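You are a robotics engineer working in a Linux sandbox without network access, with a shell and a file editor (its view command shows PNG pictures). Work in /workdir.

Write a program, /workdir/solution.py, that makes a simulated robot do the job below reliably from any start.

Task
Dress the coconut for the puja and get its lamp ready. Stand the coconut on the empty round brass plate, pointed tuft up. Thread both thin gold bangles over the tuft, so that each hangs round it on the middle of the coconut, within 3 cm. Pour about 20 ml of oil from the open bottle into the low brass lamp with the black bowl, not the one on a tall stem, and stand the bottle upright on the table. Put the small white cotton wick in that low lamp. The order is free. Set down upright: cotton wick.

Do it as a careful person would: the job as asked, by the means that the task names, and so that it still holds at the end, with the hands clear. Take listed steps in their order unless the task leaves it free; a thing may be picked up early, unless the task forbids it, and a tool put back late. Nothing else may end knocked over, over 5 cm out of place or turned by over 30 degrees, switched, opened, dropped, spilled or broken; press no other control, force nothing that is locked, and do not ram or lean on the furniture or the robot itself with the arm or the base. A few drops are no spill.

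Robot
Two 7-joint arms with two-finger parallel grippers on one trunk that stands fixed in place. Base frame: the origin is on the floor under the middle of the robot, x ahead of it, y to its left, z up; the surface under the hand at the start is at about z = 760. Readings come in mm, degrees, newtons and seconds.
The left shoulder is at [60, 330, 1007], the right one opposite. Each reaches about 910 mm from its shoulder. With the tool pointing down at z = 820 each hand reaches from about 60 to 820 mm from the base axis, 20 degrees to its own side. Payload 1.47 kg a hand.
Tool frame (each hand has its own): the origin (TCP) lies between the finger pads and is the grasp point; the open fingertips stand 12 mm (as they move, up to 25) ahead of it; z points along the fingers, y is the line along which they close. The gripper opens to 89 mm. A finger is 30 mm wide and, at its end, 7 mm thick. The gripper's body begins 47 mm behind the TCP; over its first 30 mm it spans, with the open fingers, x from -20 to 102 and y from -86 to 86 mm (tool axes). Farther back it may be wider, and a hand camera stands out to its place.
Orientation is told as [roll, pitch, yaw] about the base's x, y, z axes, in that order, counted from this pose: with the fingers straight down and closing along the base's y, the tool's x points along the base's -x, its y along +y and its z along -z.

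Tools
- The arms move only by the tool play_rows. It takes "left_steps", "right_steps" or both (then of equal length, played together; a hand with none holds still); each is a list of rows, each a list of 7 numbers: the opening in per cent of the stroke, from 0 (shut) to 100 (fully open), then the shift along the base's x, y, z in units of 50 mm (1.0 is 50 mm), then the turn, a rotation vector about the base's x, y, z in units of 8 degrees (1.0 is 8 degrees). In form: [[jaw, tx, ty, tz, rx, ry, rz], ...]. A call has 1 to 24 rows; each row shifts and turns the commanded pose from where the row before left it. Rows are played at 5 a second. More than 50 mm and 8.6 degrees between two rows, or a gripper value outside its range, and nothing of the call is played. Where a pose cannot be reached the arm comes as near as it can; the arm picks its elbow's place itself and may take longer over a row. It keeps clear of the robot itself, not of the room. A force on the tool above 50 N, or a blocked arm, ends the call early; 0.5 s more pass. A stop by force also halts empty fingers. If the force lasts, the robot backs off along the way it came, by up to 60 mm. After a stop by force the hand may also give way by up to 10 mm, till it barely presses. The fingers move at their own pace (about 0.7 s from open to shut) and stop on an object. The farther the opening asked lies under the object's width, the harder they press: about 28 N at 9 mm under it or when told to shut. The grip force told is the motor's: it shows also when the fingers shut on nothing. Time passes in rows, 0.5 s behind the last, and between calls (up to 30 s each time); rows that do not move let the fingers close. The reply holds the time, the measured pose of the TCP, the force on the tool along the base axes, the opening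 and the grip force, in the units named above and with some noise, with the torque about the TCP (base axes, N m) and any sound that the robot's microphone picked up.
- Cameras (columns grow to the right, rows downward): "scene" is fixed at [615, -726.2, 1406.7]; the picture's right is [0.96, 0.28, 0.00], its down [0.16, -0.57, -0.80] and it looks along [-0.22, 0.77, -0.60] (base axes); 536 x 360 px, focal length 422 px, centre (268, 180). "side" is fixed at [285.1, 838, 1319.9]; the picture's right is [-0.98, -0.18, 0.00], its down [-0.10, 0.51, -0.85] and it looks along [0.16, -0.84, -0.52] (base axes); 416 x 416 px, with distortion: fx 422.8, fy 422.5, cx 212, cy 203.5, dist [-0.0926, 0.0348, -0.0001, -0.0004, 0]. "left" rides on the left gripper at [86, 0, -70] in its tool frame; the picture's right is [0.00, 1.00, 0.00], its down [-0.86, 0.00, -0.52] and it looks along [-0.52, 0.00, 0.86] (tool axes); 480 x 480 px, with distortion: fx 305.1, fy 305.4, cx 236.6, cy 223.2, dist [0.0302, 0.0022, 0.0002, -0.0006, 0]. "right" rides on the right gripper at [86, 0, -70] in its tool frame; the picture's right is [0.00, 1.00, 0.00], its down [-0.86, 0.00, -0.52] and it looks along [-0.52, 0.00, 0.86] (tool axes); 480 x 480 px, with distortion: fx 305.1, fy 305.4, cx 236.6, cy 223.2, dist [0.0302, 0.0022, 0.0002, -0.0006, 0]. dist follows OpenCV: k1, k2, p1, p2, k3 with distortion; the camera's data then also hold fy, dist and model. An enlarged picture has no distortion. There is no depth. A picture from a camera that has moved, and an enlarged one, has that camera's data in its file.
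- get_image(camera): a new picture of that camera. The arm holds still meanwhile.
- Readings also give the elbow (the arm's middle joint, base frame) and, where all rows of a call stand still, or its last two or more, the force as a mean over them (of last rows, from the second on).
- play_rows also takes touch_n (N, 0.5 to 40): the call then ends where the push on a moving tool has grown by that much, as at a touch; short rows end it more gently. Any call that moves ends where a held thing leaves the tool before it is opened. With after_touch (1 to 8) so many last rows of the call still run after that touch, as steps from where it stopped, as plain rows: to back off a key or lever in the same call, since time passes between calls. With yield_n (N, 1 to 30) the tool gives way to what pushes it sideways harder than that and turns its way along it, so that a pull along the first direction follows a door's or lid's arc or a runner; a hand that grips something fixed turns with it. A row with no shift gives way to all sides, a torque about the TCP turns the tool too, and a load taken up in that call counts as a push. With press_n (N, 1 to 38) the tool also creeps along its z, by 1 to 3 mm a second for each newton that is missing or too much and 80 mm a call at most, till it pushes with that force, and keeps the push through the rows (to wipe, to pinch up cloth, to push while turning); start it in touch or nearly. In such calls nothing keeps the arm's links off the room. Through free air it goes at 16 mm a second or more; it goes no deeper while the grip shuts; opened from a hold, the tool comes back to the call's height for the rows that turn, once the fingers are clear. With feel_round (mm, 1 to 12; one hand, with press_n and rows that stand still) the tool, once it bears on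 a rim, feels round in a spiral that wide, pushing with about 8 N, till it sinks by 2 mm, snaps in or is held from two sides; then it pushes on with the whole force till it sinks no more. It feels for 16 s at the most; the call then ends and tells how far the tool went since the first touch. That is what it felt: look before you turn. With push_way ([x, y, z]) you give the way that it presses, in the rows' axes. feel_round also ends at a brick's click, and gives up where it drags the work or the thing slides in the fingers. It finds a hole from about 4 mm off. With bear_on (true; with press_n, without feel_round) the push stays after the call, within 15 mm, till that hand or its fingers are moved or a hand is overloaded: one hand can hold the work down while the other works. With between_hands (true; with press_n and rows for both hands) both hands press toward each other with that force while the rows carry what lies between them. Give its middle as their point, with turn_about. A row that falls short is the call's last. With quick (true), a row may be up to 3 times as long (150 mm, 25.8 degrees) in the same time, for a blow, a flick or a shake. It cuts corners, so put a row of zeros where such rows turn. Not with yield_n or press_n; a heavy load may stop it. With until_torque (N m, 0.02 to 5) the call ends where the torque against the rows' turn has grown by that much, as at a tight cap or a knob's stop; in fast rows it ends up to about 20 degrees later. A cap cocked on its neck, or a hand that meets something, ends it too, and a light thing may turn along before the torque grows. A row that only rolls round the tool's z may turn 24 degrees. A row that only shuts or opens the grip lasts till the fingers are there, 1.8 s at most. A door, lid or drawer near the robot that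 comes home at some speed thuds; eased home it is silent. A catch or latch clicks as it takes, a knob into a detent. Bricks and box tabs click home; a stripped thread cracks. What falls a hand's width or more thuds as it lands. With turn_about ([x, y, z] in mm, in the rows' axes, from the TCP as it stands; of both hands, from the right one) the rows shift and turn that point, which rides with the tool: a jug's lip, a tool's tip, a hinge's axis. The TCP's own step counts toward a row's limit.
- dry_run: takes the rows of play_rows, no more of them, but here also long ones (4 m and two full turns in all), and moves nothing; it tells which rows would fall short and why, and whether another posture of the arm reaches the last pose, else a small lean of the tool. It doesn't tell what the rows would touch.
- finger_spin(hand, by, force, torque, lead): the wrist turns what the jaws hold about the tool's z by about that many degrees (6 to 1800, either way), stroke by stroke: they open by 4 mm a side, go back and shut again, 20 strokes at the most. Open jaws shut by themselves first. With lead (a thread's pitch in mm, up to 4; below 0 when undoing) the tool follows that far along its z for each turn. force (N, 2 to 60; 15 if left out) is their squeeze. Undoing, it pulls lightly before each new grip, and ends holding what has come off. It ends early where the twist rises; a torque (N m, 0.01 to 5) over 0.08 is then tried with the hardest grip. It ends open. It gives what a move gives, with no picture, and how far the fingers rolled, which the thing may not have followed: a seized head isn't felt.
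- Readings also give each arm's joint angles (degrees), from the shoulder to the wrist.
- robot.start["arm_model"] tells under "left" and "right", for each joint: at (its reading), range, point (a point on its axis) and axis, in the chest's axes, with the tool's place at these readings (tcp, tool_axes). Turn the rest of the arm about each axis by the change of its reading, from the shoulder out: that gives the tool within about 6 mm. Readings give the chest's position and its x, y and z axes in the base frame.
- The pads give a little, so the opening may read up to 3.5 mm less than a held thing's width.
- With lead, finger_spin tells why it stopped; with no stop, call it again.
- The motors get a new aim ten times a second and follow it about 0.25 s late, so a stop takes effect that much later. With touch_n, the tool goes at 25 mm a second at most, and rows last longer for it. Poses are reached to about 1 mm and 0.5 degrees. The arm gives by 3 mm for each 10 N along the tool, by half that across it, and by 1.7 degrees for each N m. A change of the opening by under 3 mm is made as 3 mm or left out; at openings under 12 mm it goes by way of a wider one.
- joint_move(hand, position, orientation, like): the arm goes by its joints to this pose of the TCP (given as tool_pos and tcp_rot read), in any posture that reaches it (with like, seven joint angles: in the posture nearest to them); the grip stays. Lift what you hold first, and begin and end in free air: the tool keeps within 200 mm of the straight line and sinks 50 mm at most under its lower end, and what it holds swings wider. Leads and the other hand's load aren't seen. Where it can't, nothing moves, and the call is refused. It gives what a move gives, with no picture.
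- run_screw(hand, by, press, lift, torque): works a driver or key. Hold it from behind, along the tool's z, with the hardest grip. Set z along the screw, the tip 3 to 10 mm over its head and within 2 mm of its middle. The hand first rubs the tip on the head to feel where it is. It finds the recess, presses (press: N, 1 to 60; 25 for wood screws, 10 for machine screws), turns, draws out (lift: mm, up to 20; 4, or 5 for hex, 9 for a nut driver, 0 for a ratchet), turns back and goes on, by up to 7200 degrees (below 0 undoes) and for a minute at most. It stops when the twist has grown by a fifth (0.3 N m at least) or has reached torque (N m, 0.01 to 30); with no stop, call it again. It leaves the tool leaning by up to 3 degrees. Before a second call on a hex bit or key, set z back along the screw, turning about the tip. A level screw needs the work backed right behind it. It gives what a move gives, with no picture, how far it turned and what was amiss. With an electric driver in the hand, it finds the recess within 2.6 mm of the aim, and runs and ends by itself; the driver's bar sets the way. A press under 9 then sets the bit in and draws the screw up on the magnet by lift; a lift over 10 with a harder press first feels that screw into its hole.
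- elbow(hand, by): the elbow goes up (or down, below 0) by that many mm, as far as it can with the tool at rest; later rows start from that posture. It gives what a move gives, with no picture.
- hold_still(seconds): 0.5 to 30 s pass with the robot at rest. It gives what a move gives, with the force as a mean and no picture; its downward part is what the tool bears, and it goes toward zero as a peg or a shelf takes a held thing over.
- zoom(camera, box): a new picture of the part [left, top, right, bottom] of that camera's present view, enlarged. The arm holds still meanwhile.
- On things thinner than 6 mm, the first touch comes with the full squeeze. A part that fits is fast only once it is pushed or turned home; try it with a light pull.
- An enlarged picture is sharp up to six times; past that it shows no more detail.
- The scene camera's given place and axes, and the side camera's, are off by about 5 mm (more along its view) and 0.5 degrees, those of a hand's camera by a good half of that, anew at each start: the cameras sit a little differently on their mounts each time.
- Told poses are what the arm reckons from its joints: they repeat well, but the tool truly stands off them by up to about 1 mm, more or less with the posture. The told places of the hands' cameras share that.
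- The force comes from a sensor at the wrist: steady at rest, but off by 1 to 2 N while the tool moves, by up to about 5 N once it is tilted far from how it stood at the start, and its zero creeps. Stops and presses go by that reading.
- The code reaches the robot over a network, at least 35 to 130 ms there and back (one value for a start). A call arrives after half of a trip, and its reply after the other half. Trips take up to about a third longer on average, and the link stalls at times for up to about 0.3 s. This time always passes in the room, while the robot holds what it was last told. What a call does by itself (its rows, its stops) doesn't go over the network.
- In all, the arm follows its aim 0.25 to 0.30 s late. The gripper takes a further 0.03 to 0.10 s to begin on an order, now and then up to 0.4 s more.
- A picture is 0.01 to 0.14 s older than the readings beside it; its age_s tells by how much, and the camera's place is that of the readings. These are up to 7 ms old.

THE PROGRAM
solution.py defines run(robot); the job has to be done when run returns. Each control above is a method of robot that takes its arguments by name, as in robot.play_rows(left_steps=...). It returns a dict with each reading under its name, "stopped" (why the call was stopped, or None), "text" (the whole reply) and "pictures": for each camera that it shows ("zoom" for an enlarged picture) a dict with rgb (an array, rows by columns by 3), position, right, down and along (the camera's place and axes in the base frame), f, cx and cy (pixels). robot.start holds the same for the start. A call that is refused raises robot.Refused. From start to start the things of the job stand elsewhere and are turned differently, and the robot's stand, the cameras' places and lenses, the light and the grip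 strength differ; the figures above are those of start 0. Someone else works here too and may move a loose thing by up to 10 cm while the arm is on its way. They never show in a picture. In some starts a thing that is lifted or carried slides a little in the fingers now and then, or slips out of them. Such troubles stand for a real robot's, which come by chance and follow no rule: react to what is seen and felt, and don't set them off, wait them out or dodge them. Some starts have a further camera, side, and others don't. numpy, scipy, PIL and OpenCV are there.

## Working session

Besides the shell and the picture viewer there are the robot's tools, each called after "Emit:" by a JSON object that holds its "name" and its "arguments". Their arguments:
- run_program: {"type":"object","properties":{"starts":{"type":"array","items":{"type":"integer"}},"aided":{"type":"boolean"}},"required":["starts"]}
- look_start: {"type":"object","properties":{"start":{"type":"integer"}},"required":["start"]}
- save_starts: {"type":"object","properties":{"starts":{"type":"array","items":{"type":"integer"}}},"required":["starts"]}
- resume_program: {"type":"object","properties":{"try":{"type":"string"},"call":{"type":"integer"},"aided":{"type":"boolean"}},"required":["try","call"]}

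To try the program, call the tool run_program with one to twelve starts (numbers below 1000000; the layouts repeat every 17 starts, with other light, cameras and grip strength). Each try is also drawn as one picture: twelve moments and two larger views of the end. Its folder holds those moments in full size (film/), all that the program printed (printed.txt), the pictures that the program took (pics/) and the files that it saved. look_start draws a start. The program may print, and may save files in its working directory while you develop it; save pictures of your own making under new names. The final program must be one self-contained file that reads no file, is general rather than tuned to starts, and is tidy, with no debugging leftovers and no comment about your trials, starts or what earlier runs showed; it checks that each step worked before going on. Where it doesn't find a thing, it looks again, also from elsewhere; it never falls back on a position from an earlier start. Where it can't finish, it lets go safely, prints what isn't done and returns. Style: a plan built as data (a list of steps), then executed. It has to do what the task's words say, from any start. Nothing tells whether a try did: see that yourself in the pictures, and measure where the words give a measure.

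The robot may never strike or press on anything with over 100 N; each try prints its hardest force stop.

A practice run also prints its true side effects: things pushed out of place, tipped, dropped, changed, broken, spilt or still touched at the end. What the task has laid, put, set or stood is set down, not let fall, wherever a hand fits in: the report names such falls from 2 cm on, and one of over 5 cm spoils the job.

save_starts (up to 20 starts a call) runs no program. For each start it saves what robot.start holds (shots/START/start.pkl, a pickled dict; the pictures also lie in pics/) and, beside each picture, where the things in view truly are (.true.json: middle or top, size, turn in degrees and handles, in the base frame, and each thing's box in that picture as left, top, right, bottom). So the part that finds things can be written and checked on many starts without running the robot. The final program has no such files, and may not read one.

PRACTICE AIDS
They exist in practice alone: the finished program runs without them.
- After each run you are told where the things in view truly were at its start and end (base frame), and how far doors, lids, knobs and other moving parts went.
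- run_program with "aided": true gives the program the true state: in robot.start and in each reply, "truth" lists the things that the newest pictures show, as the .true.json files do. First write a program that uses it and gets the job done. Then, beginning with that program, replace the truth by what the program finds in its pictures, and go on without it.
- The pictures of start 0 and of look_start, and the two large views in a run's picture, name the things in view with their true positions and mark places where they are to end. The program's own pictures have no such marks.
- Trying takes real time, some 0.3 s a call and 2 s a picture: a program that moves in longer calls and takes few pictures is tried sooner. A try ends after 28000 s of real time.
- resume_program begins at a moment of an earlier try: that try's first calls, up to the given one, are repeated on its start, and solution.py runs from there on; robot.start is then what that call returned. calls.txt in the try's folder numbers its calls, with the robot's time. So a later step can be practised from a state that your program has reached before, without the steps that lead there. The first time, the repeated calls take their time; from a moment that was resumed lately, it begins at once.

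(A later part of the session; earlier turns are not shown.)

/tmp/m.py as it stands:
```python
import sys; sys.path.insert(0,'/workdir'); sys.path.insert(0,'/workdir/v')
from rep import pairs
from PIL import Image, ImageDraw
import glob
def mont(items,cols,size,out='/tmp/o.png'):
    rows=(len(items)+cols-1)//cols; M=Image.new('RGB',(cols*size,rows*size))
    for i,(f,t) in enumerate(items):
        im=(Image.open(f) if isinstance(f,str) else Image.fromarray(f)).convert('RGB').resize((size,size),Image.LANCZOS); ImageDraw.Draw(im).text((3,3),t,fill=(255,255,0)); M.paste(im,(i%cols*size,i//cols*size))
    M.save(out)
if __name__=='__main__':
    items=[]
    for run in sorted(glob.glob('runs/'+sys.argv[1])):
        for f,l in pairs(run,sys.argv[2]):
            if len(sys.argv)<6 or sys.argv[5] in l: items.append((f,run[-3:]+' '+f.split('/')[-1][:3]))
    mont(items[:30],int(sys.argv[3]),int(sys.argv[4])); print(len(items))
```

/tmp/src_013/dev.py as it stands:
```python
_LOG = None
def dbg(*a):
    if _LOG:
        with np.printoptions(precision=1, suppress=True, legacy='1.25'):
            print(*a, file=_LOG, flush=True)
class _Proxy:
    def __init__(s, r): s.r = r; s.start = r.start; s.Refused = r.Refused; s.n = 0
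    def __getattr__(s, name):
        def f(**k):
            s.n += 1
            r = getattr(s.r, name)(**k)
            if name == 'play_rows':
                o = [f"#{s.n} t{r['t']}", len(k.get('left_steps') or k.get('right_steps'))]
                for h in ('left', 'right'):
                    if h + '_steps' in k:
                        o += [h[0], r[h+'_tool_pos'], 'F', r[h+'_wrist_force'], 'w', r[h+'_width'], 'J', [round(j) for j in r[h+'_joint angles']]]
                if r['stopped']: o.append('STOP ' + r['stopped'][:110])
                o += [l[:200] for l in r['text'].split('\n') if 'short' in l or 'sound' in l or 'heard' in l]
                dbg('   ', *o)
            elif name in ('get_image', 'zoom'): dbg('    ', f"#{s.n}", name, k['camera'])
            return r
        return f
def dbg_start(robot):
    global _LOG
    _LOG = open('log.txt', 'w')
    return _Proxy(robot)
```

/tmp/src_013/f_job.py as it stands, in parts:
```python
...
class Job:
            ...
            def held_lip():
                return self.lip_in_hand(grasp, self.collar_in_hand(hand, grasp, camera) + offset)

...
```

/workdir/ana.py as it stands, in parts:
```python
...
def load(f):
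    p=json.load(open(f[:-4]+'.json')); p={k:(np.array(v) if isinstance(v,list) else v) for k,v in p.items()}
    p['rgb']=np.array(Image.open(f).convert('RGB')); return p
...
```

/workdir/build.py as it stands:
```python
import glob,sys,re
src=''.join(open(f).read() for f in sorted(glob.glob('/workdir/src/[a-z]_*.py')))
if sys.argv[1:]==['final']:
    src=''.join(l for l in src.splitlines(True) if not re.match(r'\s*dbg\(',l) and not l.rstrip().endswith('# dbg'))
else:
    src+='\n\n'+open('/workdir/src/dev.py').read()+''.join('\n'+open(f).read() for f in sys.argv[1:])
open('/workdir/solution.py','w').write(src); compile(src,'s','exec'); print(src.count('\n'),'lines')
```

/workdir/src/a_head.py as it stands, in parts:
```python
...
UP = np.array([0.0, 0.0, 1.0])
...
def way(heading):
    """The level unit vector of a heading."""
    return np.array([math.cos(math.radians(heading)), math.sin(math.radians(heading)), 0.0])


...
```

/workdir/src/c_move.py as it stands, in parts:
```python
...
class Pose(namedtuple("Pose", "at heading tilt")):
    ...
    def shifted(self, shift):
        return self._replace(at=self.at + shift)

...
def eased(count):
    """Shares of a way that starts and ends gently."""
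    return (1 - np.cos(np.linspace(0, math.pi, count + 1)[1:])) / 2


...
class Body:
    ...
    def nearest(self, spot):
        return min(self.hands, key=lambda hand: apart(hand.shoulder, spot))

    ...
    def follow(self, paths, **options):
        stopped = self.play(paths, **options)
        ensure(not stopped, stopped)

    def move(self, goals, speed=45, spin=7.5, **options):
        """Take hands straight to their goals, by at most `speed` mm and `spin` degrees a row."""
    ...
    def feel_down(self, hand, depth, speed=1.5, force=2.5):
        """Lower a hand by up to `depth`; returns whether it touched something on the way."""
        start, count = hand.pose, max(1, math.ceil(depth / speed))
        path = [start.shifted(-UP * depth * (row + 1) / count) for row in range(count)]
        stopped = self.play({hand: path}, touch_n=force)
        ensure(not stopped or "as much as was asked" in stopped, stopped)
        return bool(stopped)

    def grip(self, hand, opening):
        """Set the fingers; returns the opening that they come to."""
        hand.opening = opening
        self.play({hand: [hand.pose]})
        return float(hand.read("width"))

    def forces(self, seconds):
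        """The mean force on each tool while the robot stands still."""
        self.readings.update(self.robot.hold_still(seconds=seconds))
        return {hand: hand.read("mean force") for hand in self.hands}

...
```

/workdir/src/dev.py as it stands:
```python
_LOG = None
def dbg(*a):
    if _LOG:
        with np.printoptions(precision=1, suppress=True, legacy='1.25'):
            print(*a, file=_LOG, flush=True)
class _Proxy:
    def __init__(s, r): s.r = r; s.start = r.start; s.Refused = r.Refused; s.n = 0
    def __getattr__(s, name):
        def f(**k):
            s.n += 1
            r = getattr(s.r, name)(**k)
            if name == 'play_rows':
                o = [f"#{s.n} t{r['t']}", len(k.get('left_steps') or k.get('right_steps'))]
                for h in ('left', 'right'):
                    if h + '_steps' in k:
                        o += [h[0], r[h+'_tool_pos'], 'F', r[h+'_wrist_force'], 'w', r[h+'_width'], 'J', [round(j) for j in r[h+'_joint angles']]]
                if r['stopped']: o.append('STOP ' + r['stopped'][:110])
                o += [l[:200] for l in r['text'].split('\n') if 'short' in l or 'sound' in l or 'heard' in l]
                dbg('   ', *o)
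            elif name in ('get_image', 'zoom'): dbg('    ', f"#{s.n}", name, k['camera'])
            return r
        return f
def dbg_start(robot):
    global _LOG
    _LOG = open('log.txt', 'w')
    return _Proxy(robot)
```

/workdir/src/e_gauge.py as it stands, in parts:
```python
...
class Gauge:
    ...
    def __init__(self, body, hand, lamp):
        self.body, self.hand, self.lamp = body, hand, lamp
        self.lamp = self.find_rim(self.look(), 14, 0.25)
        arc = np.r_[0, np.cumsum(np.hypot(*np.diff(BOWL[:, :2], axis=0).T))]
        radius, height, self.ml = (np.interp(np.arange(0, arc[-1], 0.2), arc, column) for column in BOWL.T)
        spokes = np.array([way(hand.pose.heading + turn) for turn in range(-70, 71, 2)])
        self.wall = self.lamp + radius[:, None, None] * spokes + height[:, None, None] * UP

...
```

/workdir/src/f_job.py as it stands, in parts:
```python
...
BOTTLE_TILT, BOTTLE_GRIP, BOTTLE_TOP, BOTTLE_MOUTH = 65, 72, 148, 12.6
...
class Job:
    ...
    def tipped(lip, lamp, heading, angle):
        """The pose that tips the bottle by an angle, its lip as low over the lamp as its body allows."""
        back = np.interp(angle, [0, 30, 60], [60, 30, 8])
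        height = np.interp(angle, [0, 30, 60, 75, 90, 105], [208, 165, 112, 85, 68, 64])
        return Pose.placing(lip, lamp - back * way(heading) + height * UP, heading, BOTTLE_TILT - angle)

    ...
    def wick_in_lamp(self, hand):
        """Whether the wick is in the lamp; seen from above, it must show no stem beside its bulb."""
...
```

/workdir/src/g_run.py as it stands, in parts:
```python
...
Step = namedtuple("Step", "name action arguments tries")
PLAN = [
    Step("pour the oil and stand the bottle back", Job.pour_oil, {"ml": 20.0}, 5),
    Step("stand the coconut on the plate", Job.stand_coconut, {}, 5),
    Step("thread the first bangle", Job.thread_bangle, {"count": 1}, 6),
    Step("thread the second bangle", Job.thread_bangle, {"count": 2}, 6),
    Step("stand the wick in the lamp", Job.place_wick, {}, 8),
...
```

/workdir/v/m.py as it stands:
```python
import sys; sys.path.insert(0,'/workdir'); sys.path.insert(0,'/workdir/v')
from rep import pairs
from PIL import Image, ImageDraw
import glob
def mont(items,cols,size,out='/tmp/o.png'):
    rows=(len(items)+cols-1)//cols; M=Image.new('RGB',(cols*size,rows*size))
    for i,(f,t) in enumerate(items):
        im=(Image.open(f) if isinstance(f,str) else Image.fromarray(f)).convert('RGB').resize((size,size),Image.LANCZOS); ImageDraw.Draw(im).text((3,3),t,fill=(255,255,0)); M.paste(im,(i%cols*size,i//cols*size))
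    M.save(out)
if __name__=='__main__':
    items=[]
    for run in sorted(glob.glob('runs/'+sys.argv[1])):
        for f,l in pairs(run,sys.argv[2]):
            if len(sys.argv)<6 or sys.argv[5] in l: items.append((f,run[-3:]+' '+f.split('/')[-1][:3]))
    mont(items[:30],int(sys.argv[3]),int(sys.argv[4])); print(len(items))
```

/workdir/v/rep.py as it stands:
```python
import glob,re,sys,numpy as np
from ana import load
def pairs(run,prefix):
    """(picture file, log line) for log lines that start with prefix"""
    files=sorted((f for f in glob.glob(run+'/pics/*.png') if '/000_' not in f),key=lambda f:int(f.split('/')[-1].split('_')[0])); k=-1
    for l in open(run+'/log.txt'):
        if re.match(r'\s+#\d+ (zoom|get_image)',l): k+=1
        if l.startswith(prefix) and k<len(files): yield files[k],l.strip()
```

```bash
cd /workdir && cat > v/w.py <<'E'
import re,numpy as np,glob,sys
D=[]
for f in sorted(glob.glob(f'runs/{sys.argv[1]}_*/log.txt')):
    W={};g=None;p=[]
    for l in open(f):
        if l.startswith('WEIGH'):
            o=np.array(eval(l[l.index('['):])); w=(o[:-1:2]+o[2::2])/2-o[1::2]
            W[l.split()[1]]=w
        if l.startswith('final gauge'): g=l.split()[-1][:5]
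        if l.startswith('poured'): p.append(l.split()[1][:5])
    if 'after' not in W: continue
    def m(w):
        k=np.abs(w-np.median(w))<0.35; return w[k].mean(), w[k].std()/np.sqrt(k.sum()-1)
    (a,sa),(b,sb)=m(W['before']),m(W['after'])
    D.append((a-b,np.hypot(sa,sb))); print(f[5:16],round(a,3),round(b,3),'ml %.1f +- %.1f'%((a-b)/9.81/.92*1e3,np.hypot(sa,sb)/9.81/.92*1e3),g,p)
D=np.array(D); w=1/D[:,1]**2; print((D[:,0]*w).sum()/w.sum()/9.81/.92*1e3, w.sum()**-.5/9.81/.92*1e3, D[:,0].mean()/9.81/.92*1e3)
E
python3 v/w.py 014; python3 v/m.py '014_start31' rim 3 450; grep -h '^rim' runs/014_*/log.txt | awk '{print substr($0,1,100)}' | sed 's/.*score=\(.....\).*/\1/' | sort -n | awk '{a[NR]=$1} END{print a[1],a[int(NR/10)],a[int(NR/2)],a[NR]}'; for r in runs/014_* runs/013_*; do echo $r $(grep -m1 '^confirm lamp' $r/log.txt | sed 's/.*array//') $(grep -m1 '^rim' $r/log.txt | cut -c20-26) $(grep -m1 '^rim' $r/log.txt | sed 's/.*array//'); done
```

```text
014_start29 1.119 0.999 ml 13.3 +- 10.1 23.72 ['0.0', '19.72']
014_start30 1.085 0.89 ml 21.6 +- 3.5 23.72 ['0.0', '19.72']
014_start32 1.052 0.904 ml 16.4 +- 4.7 24.27 ['0.0', '20.27']
014_start33 1.025 0.806 ml 24.2 +- 8.4 24.82 ['0.0', '20.82']
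014_start34 0.967 0.943 ml 2.6 +- 5.8 23.72 ['0.0', '19.17']
014_start35 1.156 1.089 ml 7.5 +- 6.7 24.82 ['0.0', '20.82']
014_start36 0.913 0.78 ml 14.7 +- 3.7 23.17 ['0.0', '19.17']
014_start37 1.084 0.954 ml 14.4 +- 3.9 24.82 ['0.0', '20.82']
014_start38 1.082 0.853 ml 25.4 +- 4.5 25.92 ['0.0', '21.37']
014_start39 1.199 1.081 ml 13.1 +- 3.6 25.37 ['0.0', '20.27']
014_start45 0.999 0.812 ml 20.7 +- 5.3 24.27 ['0.0', '20.27']
16.364747568474787 1.4035889078887847 15.808150198523823
5
0.153 0.200 0.321 0.445
runs/014_start29 ([ 539. , -177.5, 760. ]))] =0.3460 ([ 536. , -173.5, 760. ]))]
runs/014_start30 ([ 554.5, -196.5, 760. ]))] =0.2632 ([ 559.2, -199.8, 760. ]))]
runs/014_start31 ([ 528.5, -243. , 760. ]))] =0.1629 ([ 526.5, -256. , 760. ]))]
runs/014_start32 ([ 394. , -237.5, 760. ]))] =0.3506 ([ 390. , -231.5, 760. ]))]
runs/014_start33 ([ 635.5, -319. , 760. ]))] =0.3155 ([ 639.8, -311.8, 760. ]))]
runs/014_start34 ([ 592., -197., 760.]))] =0.2648 ([ 586.5, -202.5, 760. ]))]
runs/014_start35 ([ 637., -264., 760.]))] =0.3476 ([ 642. , -254.2, 760. ]))]
runs/014_start36 ([ 424. , -298.5, 760. ]))] =0.2203 ([ 422.2, -302.2, 760. ]))]
runs/014_start37 ([ 445. , -347.5, 760. ]))] =0.3463 ([ 450.8, -344.8, 760. ]))]
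runs/014_start38 ([ 554., -293., 760.]))] =0.4062 ([ 554.2, -286.2, 760. ]))]
runs/014_start39 ([ 541., -200., 760.]))] =0.3718 ([ 541.5, -190.2, 760. ]))]
runs/014_start45 ([ 560.5, -145. , 760. ]))] =0.4457 ([ 563.5, -143.8, 760. ]))]
runs/013_start17 ([ 590., -202., 760.]))] =0.2695 ([ 596.2, -203.5, 760. ]))]
runs/013_start18 ([ 643. , -263.5, 760. ]))] =0.3389 ([ 645.8, -257.8, 760. ]))]
runs/013_start19 ([ 421.5, -297.5, 760. ]))] =0.2568 ([ 421.2, -300.5, 760. ]))]
runs/013_start20 ([ 450. , -344.5, 760. ]))] =0.3276 ([ 445.2, -348.8, 760. ]))]
runs/013_start21 ([ 552.5, -295.5, 760. ]))] =0.3780 ([ 552.2, -293.5, 760. ]))]
runs/013_start22 ([ 539.5, -200.5, 760. ]))] =0.2296 ([ 540., -201., 760.]))]
runs/013_start23 ([ 532. , -171.5, 760. ]))] =0.3385 ([ 534.2, -175.2, 760. ]))]
runs/013_start24 ([ 428.5, -345.5, 760. ]))] =0.3167 ([ 425.5, -344.8, 760. ]))]
runs/013_start25 ([ 386.5, -151.5, 760. ]))] =0.2011 ([ 388.2, -158. , 760. ]))]
runs/013_start26 ([ 594.5, -403.5, 760. ]))] =0.2431 ([ 594.2, -408.8, 760. ]))]
runs/013_start27 ([ 558.5, -344. , 760. ]))] =0.4171 ([ 556.2, -338.8, 760. ]))]
runs/013_start28 ([ 563.5, -149. , 760. ]))] =0.3891 ([ 566.5, -148. , 760. ]))]
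```

View /tmp/o.png

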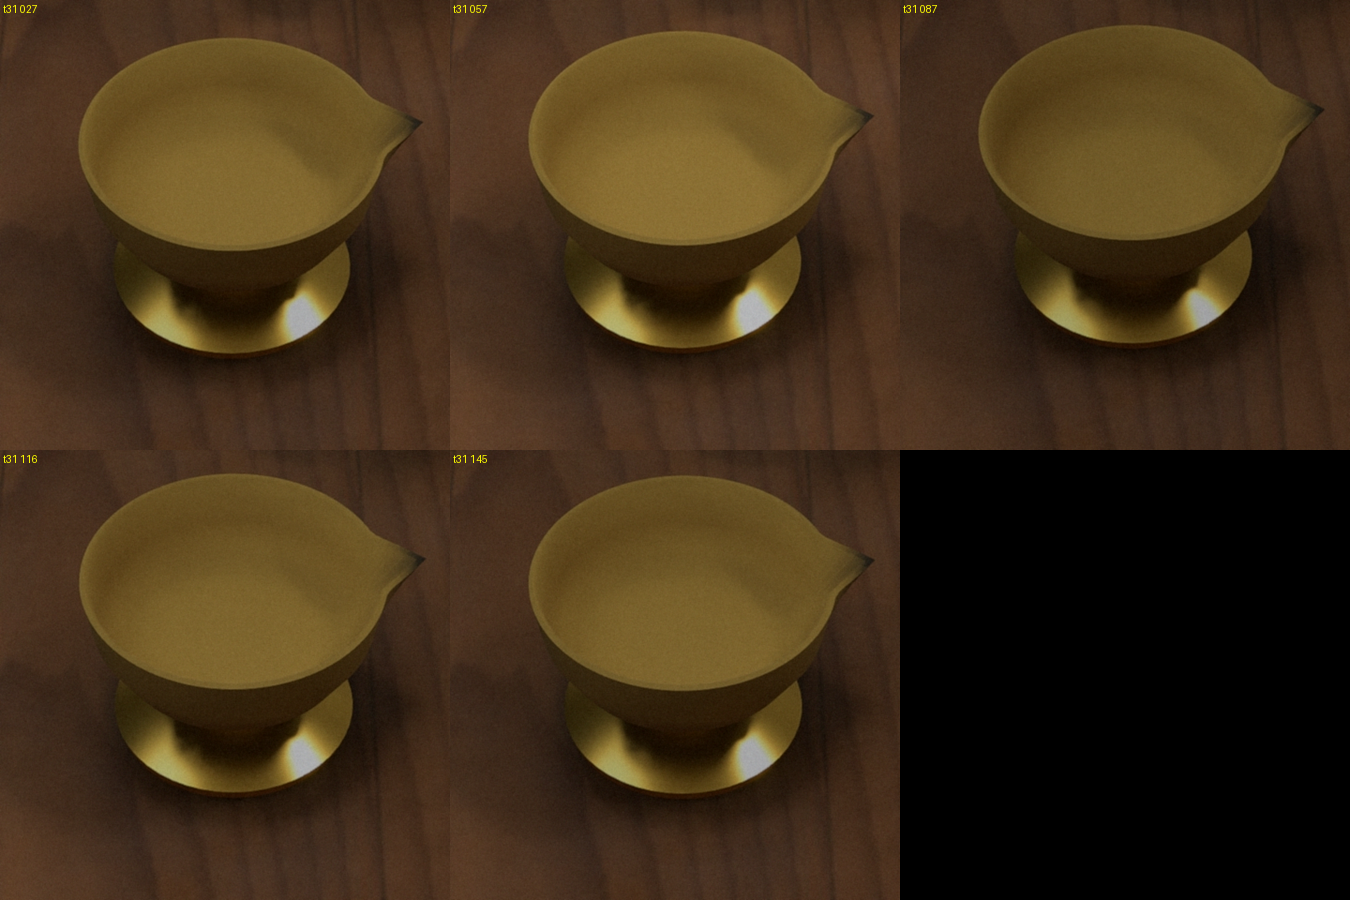

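```bash
cd /workdir && for r in runs/014_*; do echo "== $r"; grep -h -E '^SETBACK' $r/log.txt | cut -c1-220 | uniq -c; done; echo; grep -n -B14 -A6 -m1 'SETBACK' runs/014_start30/log.txt | cut -c1-250; grep -h '^pour ' runs/014_start36/log.txt | tr '\n' ';'
```

```text
== runs/014_start29
      1 SETBACK stand the wick in the lamp the wick is not where it was
== runs/014_start30
      1 SETBACK pour the oil and stand the bottle back the bottle has shifted in the fingers
      1 SETBACK stand the wick in the lamp the wick is not where it was
== runs/014_start31
      5 SETBACK pour the oil and stand the bottle back the lamp is not where it was
      1 SETBACK stand the coconut on the plate the coconut is not where it was
      4 SETBACK stand the coconut on the plate a pose is out of reach
      6 SETBACK thread the second bangle a pose is out of reach
== runs/014_start32
== runs/014_start33
      1 SETBACK stand the coconut on the plate stopped in row 5 (right hand): the arm was blocked (forearm on something outside); the commanded pose is now the measured one
      1 SETBACK thread the second bangle stopped in row 16 (right hand): the held thing left the tool; the commanded pose is now the measured one
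      5 SETBACK thread the second bangle could not find the bangle
== runs/014_start34
== runs/014_start35
== runs/014_start36
== runs/014_start37
== runs/014_start38
== runs/014_start39
== runs/014_start45
      1 SETBACK thread the second bangle stopped in row 11 (left hand): the held thing left the tool; the commanded pose is now the measured one
      5 SETBACK thread the second bangle the fingers did not reach the table

92-    #98 t223.7 3 r [505.2, -375.3, 845.6] F [0.2, -0.2, -0.8] w 49.6 J [71, -64, -103, 145, 10, 21, -105]
93-WEIGH before 0.9185 0.2609 [0.11, -0.75, 0.19, -0.77, 0.3, -0.77, 0.2, -0.74, 0.3, -0.76, 0.3, -0.71, 0.25, -0.71, 0.27, -0.81, 0.3, 0.09, 0.18, -0.88, 0.06]
94-     #99 get_image right
95-in hand 0.94 [  0.5   3.  -10. ]
96-    #100 t226.1 5 r [505.4, -375.2, 893.1] F [0.2, -0.2, 3.3] w 33.2 J [66, -61, -95, 146, 11, 25, -100]
97-    #101 t228.1 7 r [534.1, -273.0, 902.1] F [0.0, -0.3, -0.8] w 29.5 J [88, -61, -98, 134, 8, 35, -98]
98-    #102 t231.8 15 r [542.4, -261.4, 879.9] F [3.3, 12.9, 30.3] w 28.4 J [114, -18, -108, 127, -5, 41, -69]
99-     #103 get_image right
100-    #104 t235.6 15 r [534.1, -272.9, 902.1] F [0.2, -0.1, -0.8] w 26.0 J [88, -61, -98, 134, 9, 36, -99]
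101-    #105 t237.6 7 r [503.3, -371.5, 898.1] F [-3.6, 5.0, 14.7] w 26.0 J [66, -60, -94, 146, 13, 26, -100]
102-    #106 t238.9 3 r [507.3, -373.5, 898.2] F [-0.7, 0.8, 4.8] w 25.6 J [66, -61, -95, 145, 13, 26, -100] STOP stopped in row 3 (right hand): the force on the tool passed its limit at 56 N (the readings are from after the
103-    #107 t239.9 24 r [507.1, -373.4, 898.3] F [0.0, 0.2, 1.1] w 25.6 J [66, -61, -95, 145, 13, 26, -100] STOP stopped in row 2 (right hand): the force on the tool changed by as much as was asked; the commanded pose now l
104-    #108 t241.2 1 r [507.1, -373.7, 898.1] F [0.4, 0.0, 0.1] w 88.8 J [66, -61, -95, 145, 12, 25, -101]
105-    #109 t243.8 10 r [459.2, -443.4, 938.3] F [0.2, 0.0, 0.0] w 88.8 J [50, -59, -88, 142, 10, 43, -99]
106:SETBACK pour the oil and stand the bottle back the bottle has shifted in the fingers
107-    #110 t244.9 2 l [553.8, 115.7, 964.7] F [-0.4, 0.3, 0.4] w 88.8 J [123, -27, -110, 118, 41, 50, -108] r [458.8, -443.3, 965.1] F [0.3, -0.3, 0.4] w 88.8 J [48, -58, -84, 142, 11, 45, -96]
108-    #111 t249.5 20 l [373.2, 280.6, 1142.5] F [-0.3, 0.3, 0.2] w 88.8 J [-6, -62, 11, 147, 10, 58, 0] r [373.6, -280.6, 1142.3] F [0.2, 0.0, -0.3] w 88.8 J [-9, -62, 13, 147, 13, 58, -2]
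109-     #112 get_image left
110-     #113 get_image right
111-plate [(0.73, [550.0, -16.0]), (0.85, [540.0, -21.0])]
112-coconut [(0.68, [590.0, 148.0])]
pour plan 1.5 Pose(at=array([ 569.1, -328.4,  832. ]), heading=60.67206043175627, tilt=65) 79.94596654710416;pour 234.9 82.5 0.0 0.0;pour 235.8 83.0 0.0 0.0;pour 236.7 83.5 0.0 0.0;pour 237.6 84.0 0.0 0.0;pour 238.5 84.5 0.0 0.0;pour 239.4 85.0 0.0 0.0;pour 240.3 85.5 0.0 0.0;pour 241.2 86.0 0.0 0.0;pour 242.1 86.5 0.0 0.0;pour 243.0 87.0 0.0 0.0;pour 243.9 87.5 0.0 0.0;pour 244.8 88.0 0.0 0.0;pour 245.7 88.5 0.0 0.0;pour 246.5 89.0 0.0 0.0;pour 247.4 89.5 1.8 1.3;pour 248.3 89.52 2.1 0.71;pour 249.3 89.66 2.7 0.64;pour 250.2 89.81 5.9 2.51;pour 251.1 89.59 8.6 2.78;pour 252.0 89.31 10.4 2.28;pour 252.9 89.14 11.4 1.53;pour 253.8 89.11 11.4 0.54;pour 254.7 89.28 11.4 0.19;pour 255.6 89.52 11.9 0.43;pour 256.4 89.72 11.9 0.15;pour 257.3 89.97 12.9 0.79;pour 258.2 90.09 14.4 1.38;pour 259.1 90.09 14.9 0.85;pour 260.0 90.2 15.5 0.66;pour 261.0 90.35 15.5 0.23;pour 261.9 90.58 17.0 1.18;pour 262.8 90.63 18.0 1.15;pour 263.6 90.68 19.0 1.23;
```

```bash
cd /workdir && grep -n -B8 -A3 'SETBACK' runs/014_start33/log.txt | cut -c1-290 | head -60; echo ======; grep -n -B8 -A1 -m2 'SETBACK' runs/014_start45/log.txt | cut -c1-290
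```

```text
412-     #296 get_image right
413-plate under [542.5 -20.5 760. ] [Sighting(score=0.26867425441741943, at=array([545.5, -21.5, 760. ])), Sighting(score=0.24792295694351196, at=array([544.5, -20.5, 760. ]))]
414-    #297 t528.1 1 l [545.7, 25.9, 834.9] F [2.9, 10.6, -0.7] w 89.2 J [7, 26, 13, 116, 72, 45, -129] r [543.8, -62.5, 833.4] F [-2.4, -10.7, -3.2] w 89.2 J [130, -58, -111, 124, -2, 22, -85]
415-    #298 t529.6 5 l [548.6, 31.4, 822.0] F [1.1, 1.2, -1.9] w 89.2 J [6, 28, 14, 116, 74, 44, -131] r [547.7, -55.4, 835.4] F [-1.5, -0.2, -1.7] w 88.8 J [132, -59, -111, 123, -2, 22, -86] STOP stopped in row 5 (right hand): the arm was blocked (forearm on something outside); the comma
416-    #299 t531.0 4 l [548.4, 33.8, 824.4] F [-1.0, -0.2, 2.0] w 88.8 J [6, 28, 13, 116, 72, 45, -130] r [548.4, -61.6, 835.5] F [-0.2, 0.4, -0.4] w 88.8 J [131, -58, -111, 122, -2, 24, -85]
417-    #300 t532.8 6 l [548.6, 38.5, 817.7] F [-0.2, -0.4, 1.8] w 88.8 J [6, 28, 13, 116, 72, 45, -131] r [550.9, -64.6, 835.1] F [0.4, 0.2, -0.7] w 88.8 J [131, -59, -111, 122, -3, 24, -86]
418-    #301 t535.0 8 l [547.8, 66.1, 823.9] F [0.0, -0.5, 1.8] w 88.8 J [3, 26, 12, 118, 71, 48, -132] r [548.5, -93.3, 835.4] F [0.2, 0.5, -0.7] w 88.8 J [126, -59, -110, 124, -3, 27, -87]
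419-    #302 t537.3 9 l [547.7, 66.4, 966.5] F [0.1, -0.3, 1.7] w 88.8 J [2, 10, 11, 117, 61, 57, -113] r [547.9, -94.0, 964.7] F [0.4, 0.0, -0.6] w 88.8 J [117, -49, -94, 121, 2, 39, -79]
420:SETBACK stand the coconut on the plate stopped in row 5 (right hand): the arm was blocked (forearm on something outside); the commanded pose is now the measured one
421-    #303 t541.9 20 l [373.6, 277.7, 1143.4] F [0.3, 0.7, 1.4] w 88.8 J [-28, -67, 21, 145, 31, 64, -17] r [373.6, -280.2, 1142.3] F [0.1, 0.0, -0.5] w 88.8 J [11, -60, 2, 147, -7, 57, 14]
422-    #304 t542.7 1 l [373.5, 279.0, 1142.5] F [0.5, 1.2, 1.4] w 88.8 J [-28, -68, 22, 146, 30, 64, -17] r [373.7, -280.1, 1142.1] F [0.1, 0.1, -0.7] w 88.8 J [11, -60, 2, 147, -7, 57, 14]
423-     #305 get_image left
--
518-    #354 t611.3 4 r [493.9, -194.8, 792.3] F [0.3, 0.2, -0.2] w 68.5 J [17, 14, 0, 132, 0, 34, 0]
519-    #355 t613.9 10 r [493.0, -194.6, 965.2] F [0.2, -0.1, -0.8] w 68.5 J [17, -3, 1, 120, 0, 62, 0]
520-    #356 t616.3 9 l [373.0, 362.3, 1142.0] F [0.5, 1.7, 1.7] w 88.8 J [-124, 77, 154, 143, -50, 81, 37] r [540.0, -16.2, 969.1] F [0.6, -0.3, -0.5] w 68.5 J [26, 20, 9, 91, -4, 69, 2]
521-     #357 get_image right
522-confirm coconut [540.  -16.5 760. ] [Sighting(score=0.6737338304519653, at=array([536., -19., 760.]))]
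523-    #358 t619.3 8 r [540.0, -15.8, 919.2] F [0.5, 0.0, -0.6] w 68.5 J [26, 22, 9, 96, -4, 62, 3]
524-    #359 t623.6 24 r [539.9, -14.5, 900.0] F [0.0, 0.5, 2.0] w 53.2 J [26, 23, 9, 98, -4, 58, 2] STOP stopped in row 16 (right hand): the held thing left the tool; the commanded pose is now the measured one
525-    #360 t624.4 1 r [539.6, -15.1, 898.0] F [0.4, 0.0, -0.5] w 88.5 J [26, 23, 9, 98, -4, 58, 3]
526:SETBACK thread the second bangle stopped in row 16 (right hand): the held thing left the tool; the commanded pose is now the measured one
527-    #361 t625.8 4 r [539.6, -14.4, 963.7] F [0.5, 0.2, -0.7] w 88.5 J [26, 20, 9, 92, -4, 68, 3]
528-    #362 t629.0 13 l [373.3, 278.8, 1142.0] F [0.8, 1.5, 1.6] w 88.8 J [-119, 67, 160, 143, -46, 77, 49] r [373.1, -280.6, 1140.9] F [0.9, -0.2, -0.7] w 88.5 J [11, -60, 2, 147, -7, 57, 14]
529-     #363 get_image left
--
561-plate [(0.68, [542.0, -20.0]), (0.65, [540.0, -24.0]), (0.78, [543.0, -21.0]), (0.81, [542.0, -21.0])]
562-coconut [(0.54, [542.0, -20.0]), (0.43, [540.0, -18.0]), (0.63, [543.0, -20.0]), (0.65, [540.0, -12.0])]
563-lamp [(0.51, [633.0, -320.0]), (0.63, [636.0, -322.0]), (0.58, [634.0, -318.0])]
564-bottle [(0.52, [456.0, -278.0]), (0.76, [458.0, -279.0]), (0.56, [456.0, -276.0]), (0.76, [456.0, -278.0])]
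565-bangle []
566-wick [(0.79, [370.0, 394.0]), (0.58, [372.0, 396.0]), (0.84, [370.0, 394.0])]
567-edge 360.0
568-    #374 t647.0 6 l [372.7, 279.0, 1142.4] F [0.3, 1.8, 1.5] w 88.8 J [-116, 68, 159, 143, -49, 80, 51] r [373.3, -279.7, 1140.7] F [0.6, 0.0, -0.8] w 88.5 J [16, -60, 0, 147, -12, 58, 19]
569:SETBACK thread the second bangle could not find the bangle
570-    #375 t647.8 1 l [372.7, 279.0, 1142.0] F [0.5, 1.6, 1.6] w 88.8 J [-116, 68, 159, 143, -49, 80, 51] r [373.3, -280.0, 1140.5] F [0.6, -0.1, -0.8] w 88.5 J [16, -60, 0, 147, -12, 58, 19]
571-     #376 get_image left
572-     #377 get_image right
--
603-plate [(0.68, [542.0, -20.0]), (0.66, [540.0, -24.0]), (0.78, [543.0, -21.0]), (0.82, [542.0, -21.0])]
604-coconut [(0.53, [542.0, -20.0]), (0.42, [540.0, -18.0]), (0.63, [543.0, -20.0]), (0.67, [540.0, -12.0])]
605-lamp [(0.5, [632.0, -320.0]), (0.64, [634.0, -322.0]), (0.54, [634.0, -318.0])]
606-bottle [(0.51, [456.0, -278.0]), (0.76, [458.0, -279.0]), (0.57, [456.0, -276.0]), (0.78, [456.0, -278.0])]
607-bangle []
608-wick [(0.77, [370.0, 394.0]), (0.59, [372.0, 396.0]), (0.82, [370.0, 394.0])]
609-edge 360.0
610-    #387 t666.1 6 l [372.5, 278.2, 1141.8] F [0.6, 1.5, 1.7] w 88.8 J [-111, 70, 158, 142, -51, 83, 53] r [373.1, -279.8, 1141.3] F [0.5, 0.0, -0.6] w 88.5 J [20, -60, -3, 146, -16, 59, 22]
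611:SETBACK thread the second bangle could not find the bangle
612-    #388 t666.9 1 l [372.5, 278.4, 1141.6] F [0.7, 1.6, 1.7] w 88.8 J [-111, 70, 158, 142, -51, 83, 53] r [373.1, -280.0, 1140.8] F [0.7, 0.0, -0.5] w 88.5 J [20, -60, -3, 146, -16, 59, 22]
613-     #389 get_image left
614-     #390 get_image right
--
645-plate [(0.66, [542.0, -20.0]), (0.66, [540.0, -24.0]), (0.78, [543.0, -21.0]), (0.82, [542.0, -21.0])]
646-coconut [(0.52, [542.0, -20.0]), (0.45, [540.0, -18.0]), (0.61, [543.0, -20.0]), (0.66, [540.0, -12.0])]
647-lamp [(0.5, [632.0, -320.0]), (0.64, [634.0, -322.0]), (0.54, [634.0, -318.0])]
648-bottle [(0.55, [456.0, -278.0]), (0.77, [458.0, -279.0]), (0.53, [456.0, -276.0]), (0.74, [456.0, -278.0])]
649-bangle []
650-wick [(0.76, [370.0, 394.0]), (0.59, [372.0, 396.0]), (0.85, [370.0, 394.0])]
651-edge 360.0
652-    #400 t687.8 6 l [372.5, 277.9, 1141.7] F [0.9, 1.6, 1.7] w 88.8 J [-107, 71, 157, 142, -53, 85, 54] r [372.3, -280.0, 1140.4] F [0.9, -0.3, -0.6] w 88.5 J [25, -60, -5, 146, -20, 60, 26]
======
517-    #352 t610.0 1 l [446.9, 241.7, 774.6] F [0.2, -0.5, 1.2] w 88.8 J [-19, 10, 31, 144, -10, 28, 7]
518-    #353 t611.0 1 l [447.5, 242.3, 776.3] F [-0.1, 0.9, 4.5] w 78.4 J [-19, 9, 31, 144, -10, 28, 7]
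519-    #354 t611.8 1 l [446.7, 241.2, 777.1] F [0.3, -0.7, 0.9] w 78.1 J [-19, 9, 31, 144, -10, 28, 7]
520-    #355 t613.5 1 l [447.9, 241.0, 779.7] F [0.1, -0.7, 5.8] w 68.0 J [-19, 9, 31, 144, -10, 29, 7]
521-    #356 t614.9 4 l [446.2, 241.6, 791.9] F [0.4, 0.0, 1.1] w 68.0 J [-20, 6, 32, 144, -6, 31, 5]
522-    #357 t617.5 10 l [446.7, 241.3, 965.0] F [0.9, -0.7, 0.9] w 68.0 J [-18, -16, 29, 131, 8, 63, -7]
523-    #358 t620.2 12 l [586.0, 43.6, 968.8] F [0.1, -0.7, 1.1] w 0.0 J [0, 31, 39, 82, -19, 75, 12] r [373.8, -347.7, 1143.1] F [0.9, 0.3, 0.4] w 88.3 J [-135, 71, 158, 144, -42, 72, 33] STOP stopped in row 11 (left hand): the held thing left the tool; the commanded pose is now the measu
524-    #359 t621.6 1 l [585.9, 43.8, 969.0] F [0.4, -0.6, 1.3] w 88.8 J [0, 31, 39, 82, -19, 75, 12]
525:SETBACK thread the second bangle stopped in row 11 (left hand): the held thing left the tool; the commanded pose is now the measured one
526-    #360 t624.8 13 l [373.0, 279.8, 1141.8] F [0.1, -0.4, 0.5] w 88.8 J [-12, -63, 15, 147, 17, 59, -5] r [373.7, -280.1, 1141.8] F [1.0, 0.2, 0.0] w 88.3 J [-132, 64, 164, 144, -38, 69, 41]
--
541-    #365 t631.3 7 l [689.5, 187.7, 965.0] F [0.6, -0.7, 1.2] w 88.8 J [-6, 40, 31, 65, -20, 80, -10]
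542-     #366 zoom left
543-confirm bangle [690.  187.5 760. ] [Sighting(score=0.9326694011688232, at=array([685.5, 187. , 760. ]))]
544-    #367 t633.8 9 l [685.3, 187.1, 834.8] F [0.5, -0.6, 1.1] w 88.8 J [-8, 46, 31, 79, -24, 62, -6]
545-     #368 zoom left
546-confirm bangle [685.5 187.  760. ] [Sighting(score=0.8879749774932861, at=array([684.5, 188. , 760. ]))]
547-    #369 t635.6 5 l [684.5, 187.7, 787.6] F [0.5, -0.6, 1.2] w 88.8 J [-8, 49, 29, 81, -26, 57, -6]
548-    #370 t638.4 16 l [685.0, 188.1, 775.6] F [0.2, -0.5, 2.6] w 88.8 J [-7, 50, 28, 81, -26, 55, -5] STOP stopped in row 11 (left hand): the force on the tool changed by as much as was asked; the commanded pose now l
549:SETBACK thread the second bangle the fingers did not reach the table
550-    #371 t640.9 10 l [684.5, 187.6, 965.1] F [0.0, -0.2, 1.4] w 88.8 J [-7, 39, 31, 67, -19, 79, -10]
```

```bash
cd /workdir && grep -H '^in hand' runs/014_*/log.txt runs/013_*/log.txt | awk -F: '{printf "%s %s\n", substr($1,6,11), $2}' | awk '{k=$1; $1=""; a[k]=a[k] $0} END{for(k in a) print k, a[k]}' | sort | cut -c1-200; ls shots | head -30; python3 - <<'E'
import json,glob
f=sorted(glob.glob('/workdir/shots/0/**/*scene*.true.json',recursive=True))[0]
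print(json.dumps(json.load(open(f)))[:2500])
E
```

```text
013_start17  in hand 0.9 [2.5 1.5 0. ] in hand 0.91 [ 2. 2. -4.] in hand 0.88 [ 2.5 2.5 -6. ]
013_start18  in hand 0.91 [ 2.5 -1.5 2. ] in hand 0.92 [ 2.5 -1.5 2. ] in hand 0.9 [ 2.5 -1.5 2. ]
013_start19  in hand 0.94 [-0.5 0. 0. ] in hand 0.92 [0. 1.5 0. ] in hand 0.88 [0. 1. 0.]
013_start20  in hand 0.92 [-6. -1.5 4. ] in hand 0.94 [-5.5 -1. 4. ] in hand 0.91 [-5.5 -1. 4. ]
013_start21  in hand 0.93 [ 1.5 0. -2. ] in hand 0.91 [ 3. 2. -2.] in hand 0.88 [ 3. 2. -2.]
013_start22  in hand 0.94 [ 2. 6. -6.] in hand 0.94 [ 2. 6.5 -6. ] in hand 0.84 [ 2. 6.5 -6. ]
013_start23  in hand 0.93 [ 1.5 4.5 -8. ] in hand 0.95 [ 1.5 5.5 -8. ] in hand 0.86 [ 1.5 5. -8. ]
013_start24  in hand 0.89 [-0.5 1. 0. ] in hand 0.9 [0. 1.5 0. ] in hand 0.87 [0. 1.5 0. ]
013_start25  in hand 0.94 [-4. -0.5 0. ] in hand 0.93 [-4. 0. 0.] in hand 0.89 [-3.5 1. -2. ]
013_start26  in hand 0.93 [-3. -2. 4.] in hand 0.93 [ 0. 3.5 -4. ] in hand 0.95 [-1.5 1. -6. ]
013_start27  in hand 0.79 [-2. 3.5 -2. ] in hand 0.79 [ 0. 5. -2.] in hand 0.89 [ 0. 4.5 -2. ]
013_start28  in hand 0.89 [ 4. 3. -2.] in hand 0.9 [ 4.5 3.5 -2. ] in hand 0.79 [ 5. 4. -4.]
014_start29  in hand 0.9 [3. 1.5 4. ] in hand 0.9 [3.5 1.5 4. ] in hand 0.82 [3. 1.5 4. ]
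014_start30  in hand 0.9 [-0.5 1.5 0. ] in hand 0.94 [ 0.5 3. -10. ] in hand 0.89 [-1. 1.5 0. ] in hand 0.89 [-0.5 3. 0. ] in hand 0.82 [-0.5 3. -2. ]
014_start31  in hand 0.93 [-0.5 1. -2. ] in hand 0.92 [ 0. 0.5 -2. ] in hand 0.92 [-1. 1.5 -2. ] in hand 0.93 [-1. 1.5 -2. ] in hand 0.92 [-0.5 0.5 -2. ]
014_start32  in hand 0.92 [ 1.5 2. -2. ] in hand 0.91 [ 4.5 4.5 -2. ] in hand 0.87 [ 4. 4.5 -2. ]
014_start33  in hand 0.92 [ 0. 2. -4.] in hand 0.94 [ 1. 4.5 -6. ] in hand 0.83 [ 1. 4.5 -6. ]
014_start34  in hand 0.9 [-2. -1. 4.] in hand 0.86 [1. 3.5 6. ] in hand 0.82 [1.5 4.5 4. ]
014_start35  in hand 0.95 [0.5 0.5 0. ] in hand 0.94 [1.5 1.5 0. ] in hand 0.85 [1.5 1.5 0. ]
014_start36  in hand 0.92 [1. 0. 2.] in hand 0.9 [1.5 3. 2. ] in hand 0.87 [1.5 2.5 2. ]
014_start37  in hand 0.93 [-0.5 1. 0. ] in hand 0.9 [1.5 3. 0. ] in hand 0.86 [ 2.5 3.5 -2. ]
014_start38  in hand 0.93 [1.5 0.5 0. ] in hand 0.93 [2.5 3. 0. ] in hand 0.87 [ 3. 4. -2.]
014_start39  in hand 0.92 [0. 4. 0.] in hand 0.95 [ 0.5 6.5 -2. ] in hand 0.86 [ 0.5 6. -2. ]
014_start45  in hand 0.93 [-2. -0.5 0. ] in hand 0.9 [-1. 2. -2.] in hand 0.83 [-1. 1.5 -2. ]
0
1
10
11
12
13
14
15
16
2
3
4
5
6
7
8
9
{"time_s": 0.0, "things": [{"name": "coconut", "centre": [473.0, 178.0, 838.0], "size": [108.0, 105.0, 156.0], "yaw": 100.0, "tilt": 0, "foot_top_z": [760.0, 916.0], "box": [292, 118, 336, 179]}, {"name": "brass flower plate", "centre": [545.0, -20.0, 769.0], "size": [180.0, 177.0, 18.0], "yaw": -90.0, "tilt": 0, "foot_top_z": [760.0, 778.0], "box": [286, 197, 368, 254]}, {"name": "gold bangle", "centre": [525.0, 370.0, 762.0], "size": [70.0, 70.0, 6.0], "yaw": 53.0, "tilt": 0, "foot_top_z": [759.0, 765.0], "box": [331, 133, 353, 145]}, {"name": "gold bangle", "centre": [485.0, -191.0, 762.0], "size": [70.0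, 70.0, 6.0], "yaw": 9.0, "tilt": 0, "foot_top_z": [759.0, 765.0], "box": [264, 266, 298, 293]}, {"name": "lamp oil bottle", "centre": [647.0, -316.0, 834.0], "size": [50.0, 50.0, 148.0], "yaw": -137.0, "tilt": 0, "foot_top_z": [760.0, 908.0], "box": [342, 296, 381, 360]}, {"name": "low brass lamp", "centre": [584.0, -200.0, 781.0], "size": [78.0, 88.0, 43.0], "yaw": -90.0, "tilt": 0, "foot_top_z": [760.0, 803.0], "box": [309, 264, 357, 309]}, {"name": "puja table", "top": [770.0, 0.0, 760.0], "size": [1360.0, 780.0], "yaw": -90.0}, {"name": "cotton wick", "centre": [547.0, 286.0, 774.0], "size": [16.0, 16.0, 28.0], "yaw": 120.0, "tilt": 0, "foot_top_z": [760.0, 788.0], "box": [343, 147, 349, 157]}, {"name": "kubera lamp", "top": [590.0, -200.0, 782.0], "size": [44.0, 44.0], "yaw": -90.0}, {"name": "oil bottle cap", "centre": [650.0, -420.0, 767.0], "size": [31.0, 31.0, 14.0], "yaw": -90.0, "tilt": 0, "foot_top_z": [760.0, 774.0]}]}
```

```bash
cd /workdir
sed -i 's/self.find_rim(self.look(), 14, 0.25)/self.find_rim(self.look(), 24, 0.25)/' src/e_gauge.py
cat > hooks/calib.py <<'E'
def _weigh(job, hand, grasp, tag, n=18):
    body = job.body; out = []
    def tare():
        body.feel_down(hand, hand.pose.at[2] - grasp.at[2] + 6, speed=3); body.grip(hand, 66); body.move({hand: grasp})
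        out.append(round(float(body.forces(4.0)[hand][2]),3)); body.grip(hand, 0); body.move({hand: grasp.shifted(14*UP)}, speed=8)
    for k in range(n):
        tare(); out.append(round(float(body.forces(4.0)[hand][2]),3))
    tare()
    dbg('WEIGH', tag, out)
def _cal(self, hand, gauge, grasp, heading, held_lip, ml):
    _weigh(self, hand, grasp, 'before')
    body, lamp = self.body, self.scene["lamp"]
    lip = held_lip(); angle = 0.0
    def tip(to, spin):
        nonlocal angle
        count = max(1, math.ceil(abs(to - angle) / spin))
        body.follow({hand: [self.tipped(lip, lamp, heading, angle + (to - angle) * s) for s in eased(count)]})
        angle = BOTTLE_TILT - hand.pose.tilt
    def measured():
        R = Rotation.from_euler("xyz", hand.read("tcp_rot"), degrees=True).as_matrix() * [-1, 1, -1]
        return BOTTLE_TILT - math.degrees(math.atan2(R[:, 2] @ way(heading), -R[2, 2]))
    def read(tag):
        g = gauge.read()
        dbg(tag, body.readings['t'], '%.2f %.2f %.2f' % (angle, measured(), g), gauge.lamp)
        return g
    body.move({hand: grasp.shifted(60 * UP)}, speed=15)
    body.move({hand: self.tipped(lip, lamp, heading, 0)}, speed=25, spin=6)
    tip(50, 3.5); lip = held_lip(); read('REST')
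    brink = 85.5
    for goal in (9, 17, 24, 27):
        tip(brink - 2, 2); tip(brink, 0.5)
        while angle < 100:
            tip(angle + 0.15, 2); body.forces(2.0)
            if read('STEP') > goal: break
        for k in range(3):
            body.forces(8.0); read('HOLD')
        brink = angle - 1.0
        tip(angle - 10, 4); read('BACK'); body.forces(3.0); read('REST'); body.forces(10.0); read('REST')
        held_lip()
    tip(0, 3.5); self.oiled = True
    body.move({hand: grasp.shifted(60 * UP)}, speed=25, spin=6); body.move({hand: grasp.shifted(35 * UP)}, speed=12)
    _weigh(self, hand, grasp, 'after'); dbg('final gauge', gauge.read())
Job.empty_into_lamp = _cal
PLAN[:] = [PLAN[0]._replace(tries=1), Step('top', lambda job: job.wick_in_lamp(job.body.nearest(job.scene['lamp'])), {}, 1)]
E
python3 build.py hooks/calib.py
```

```text
1071 lines
```

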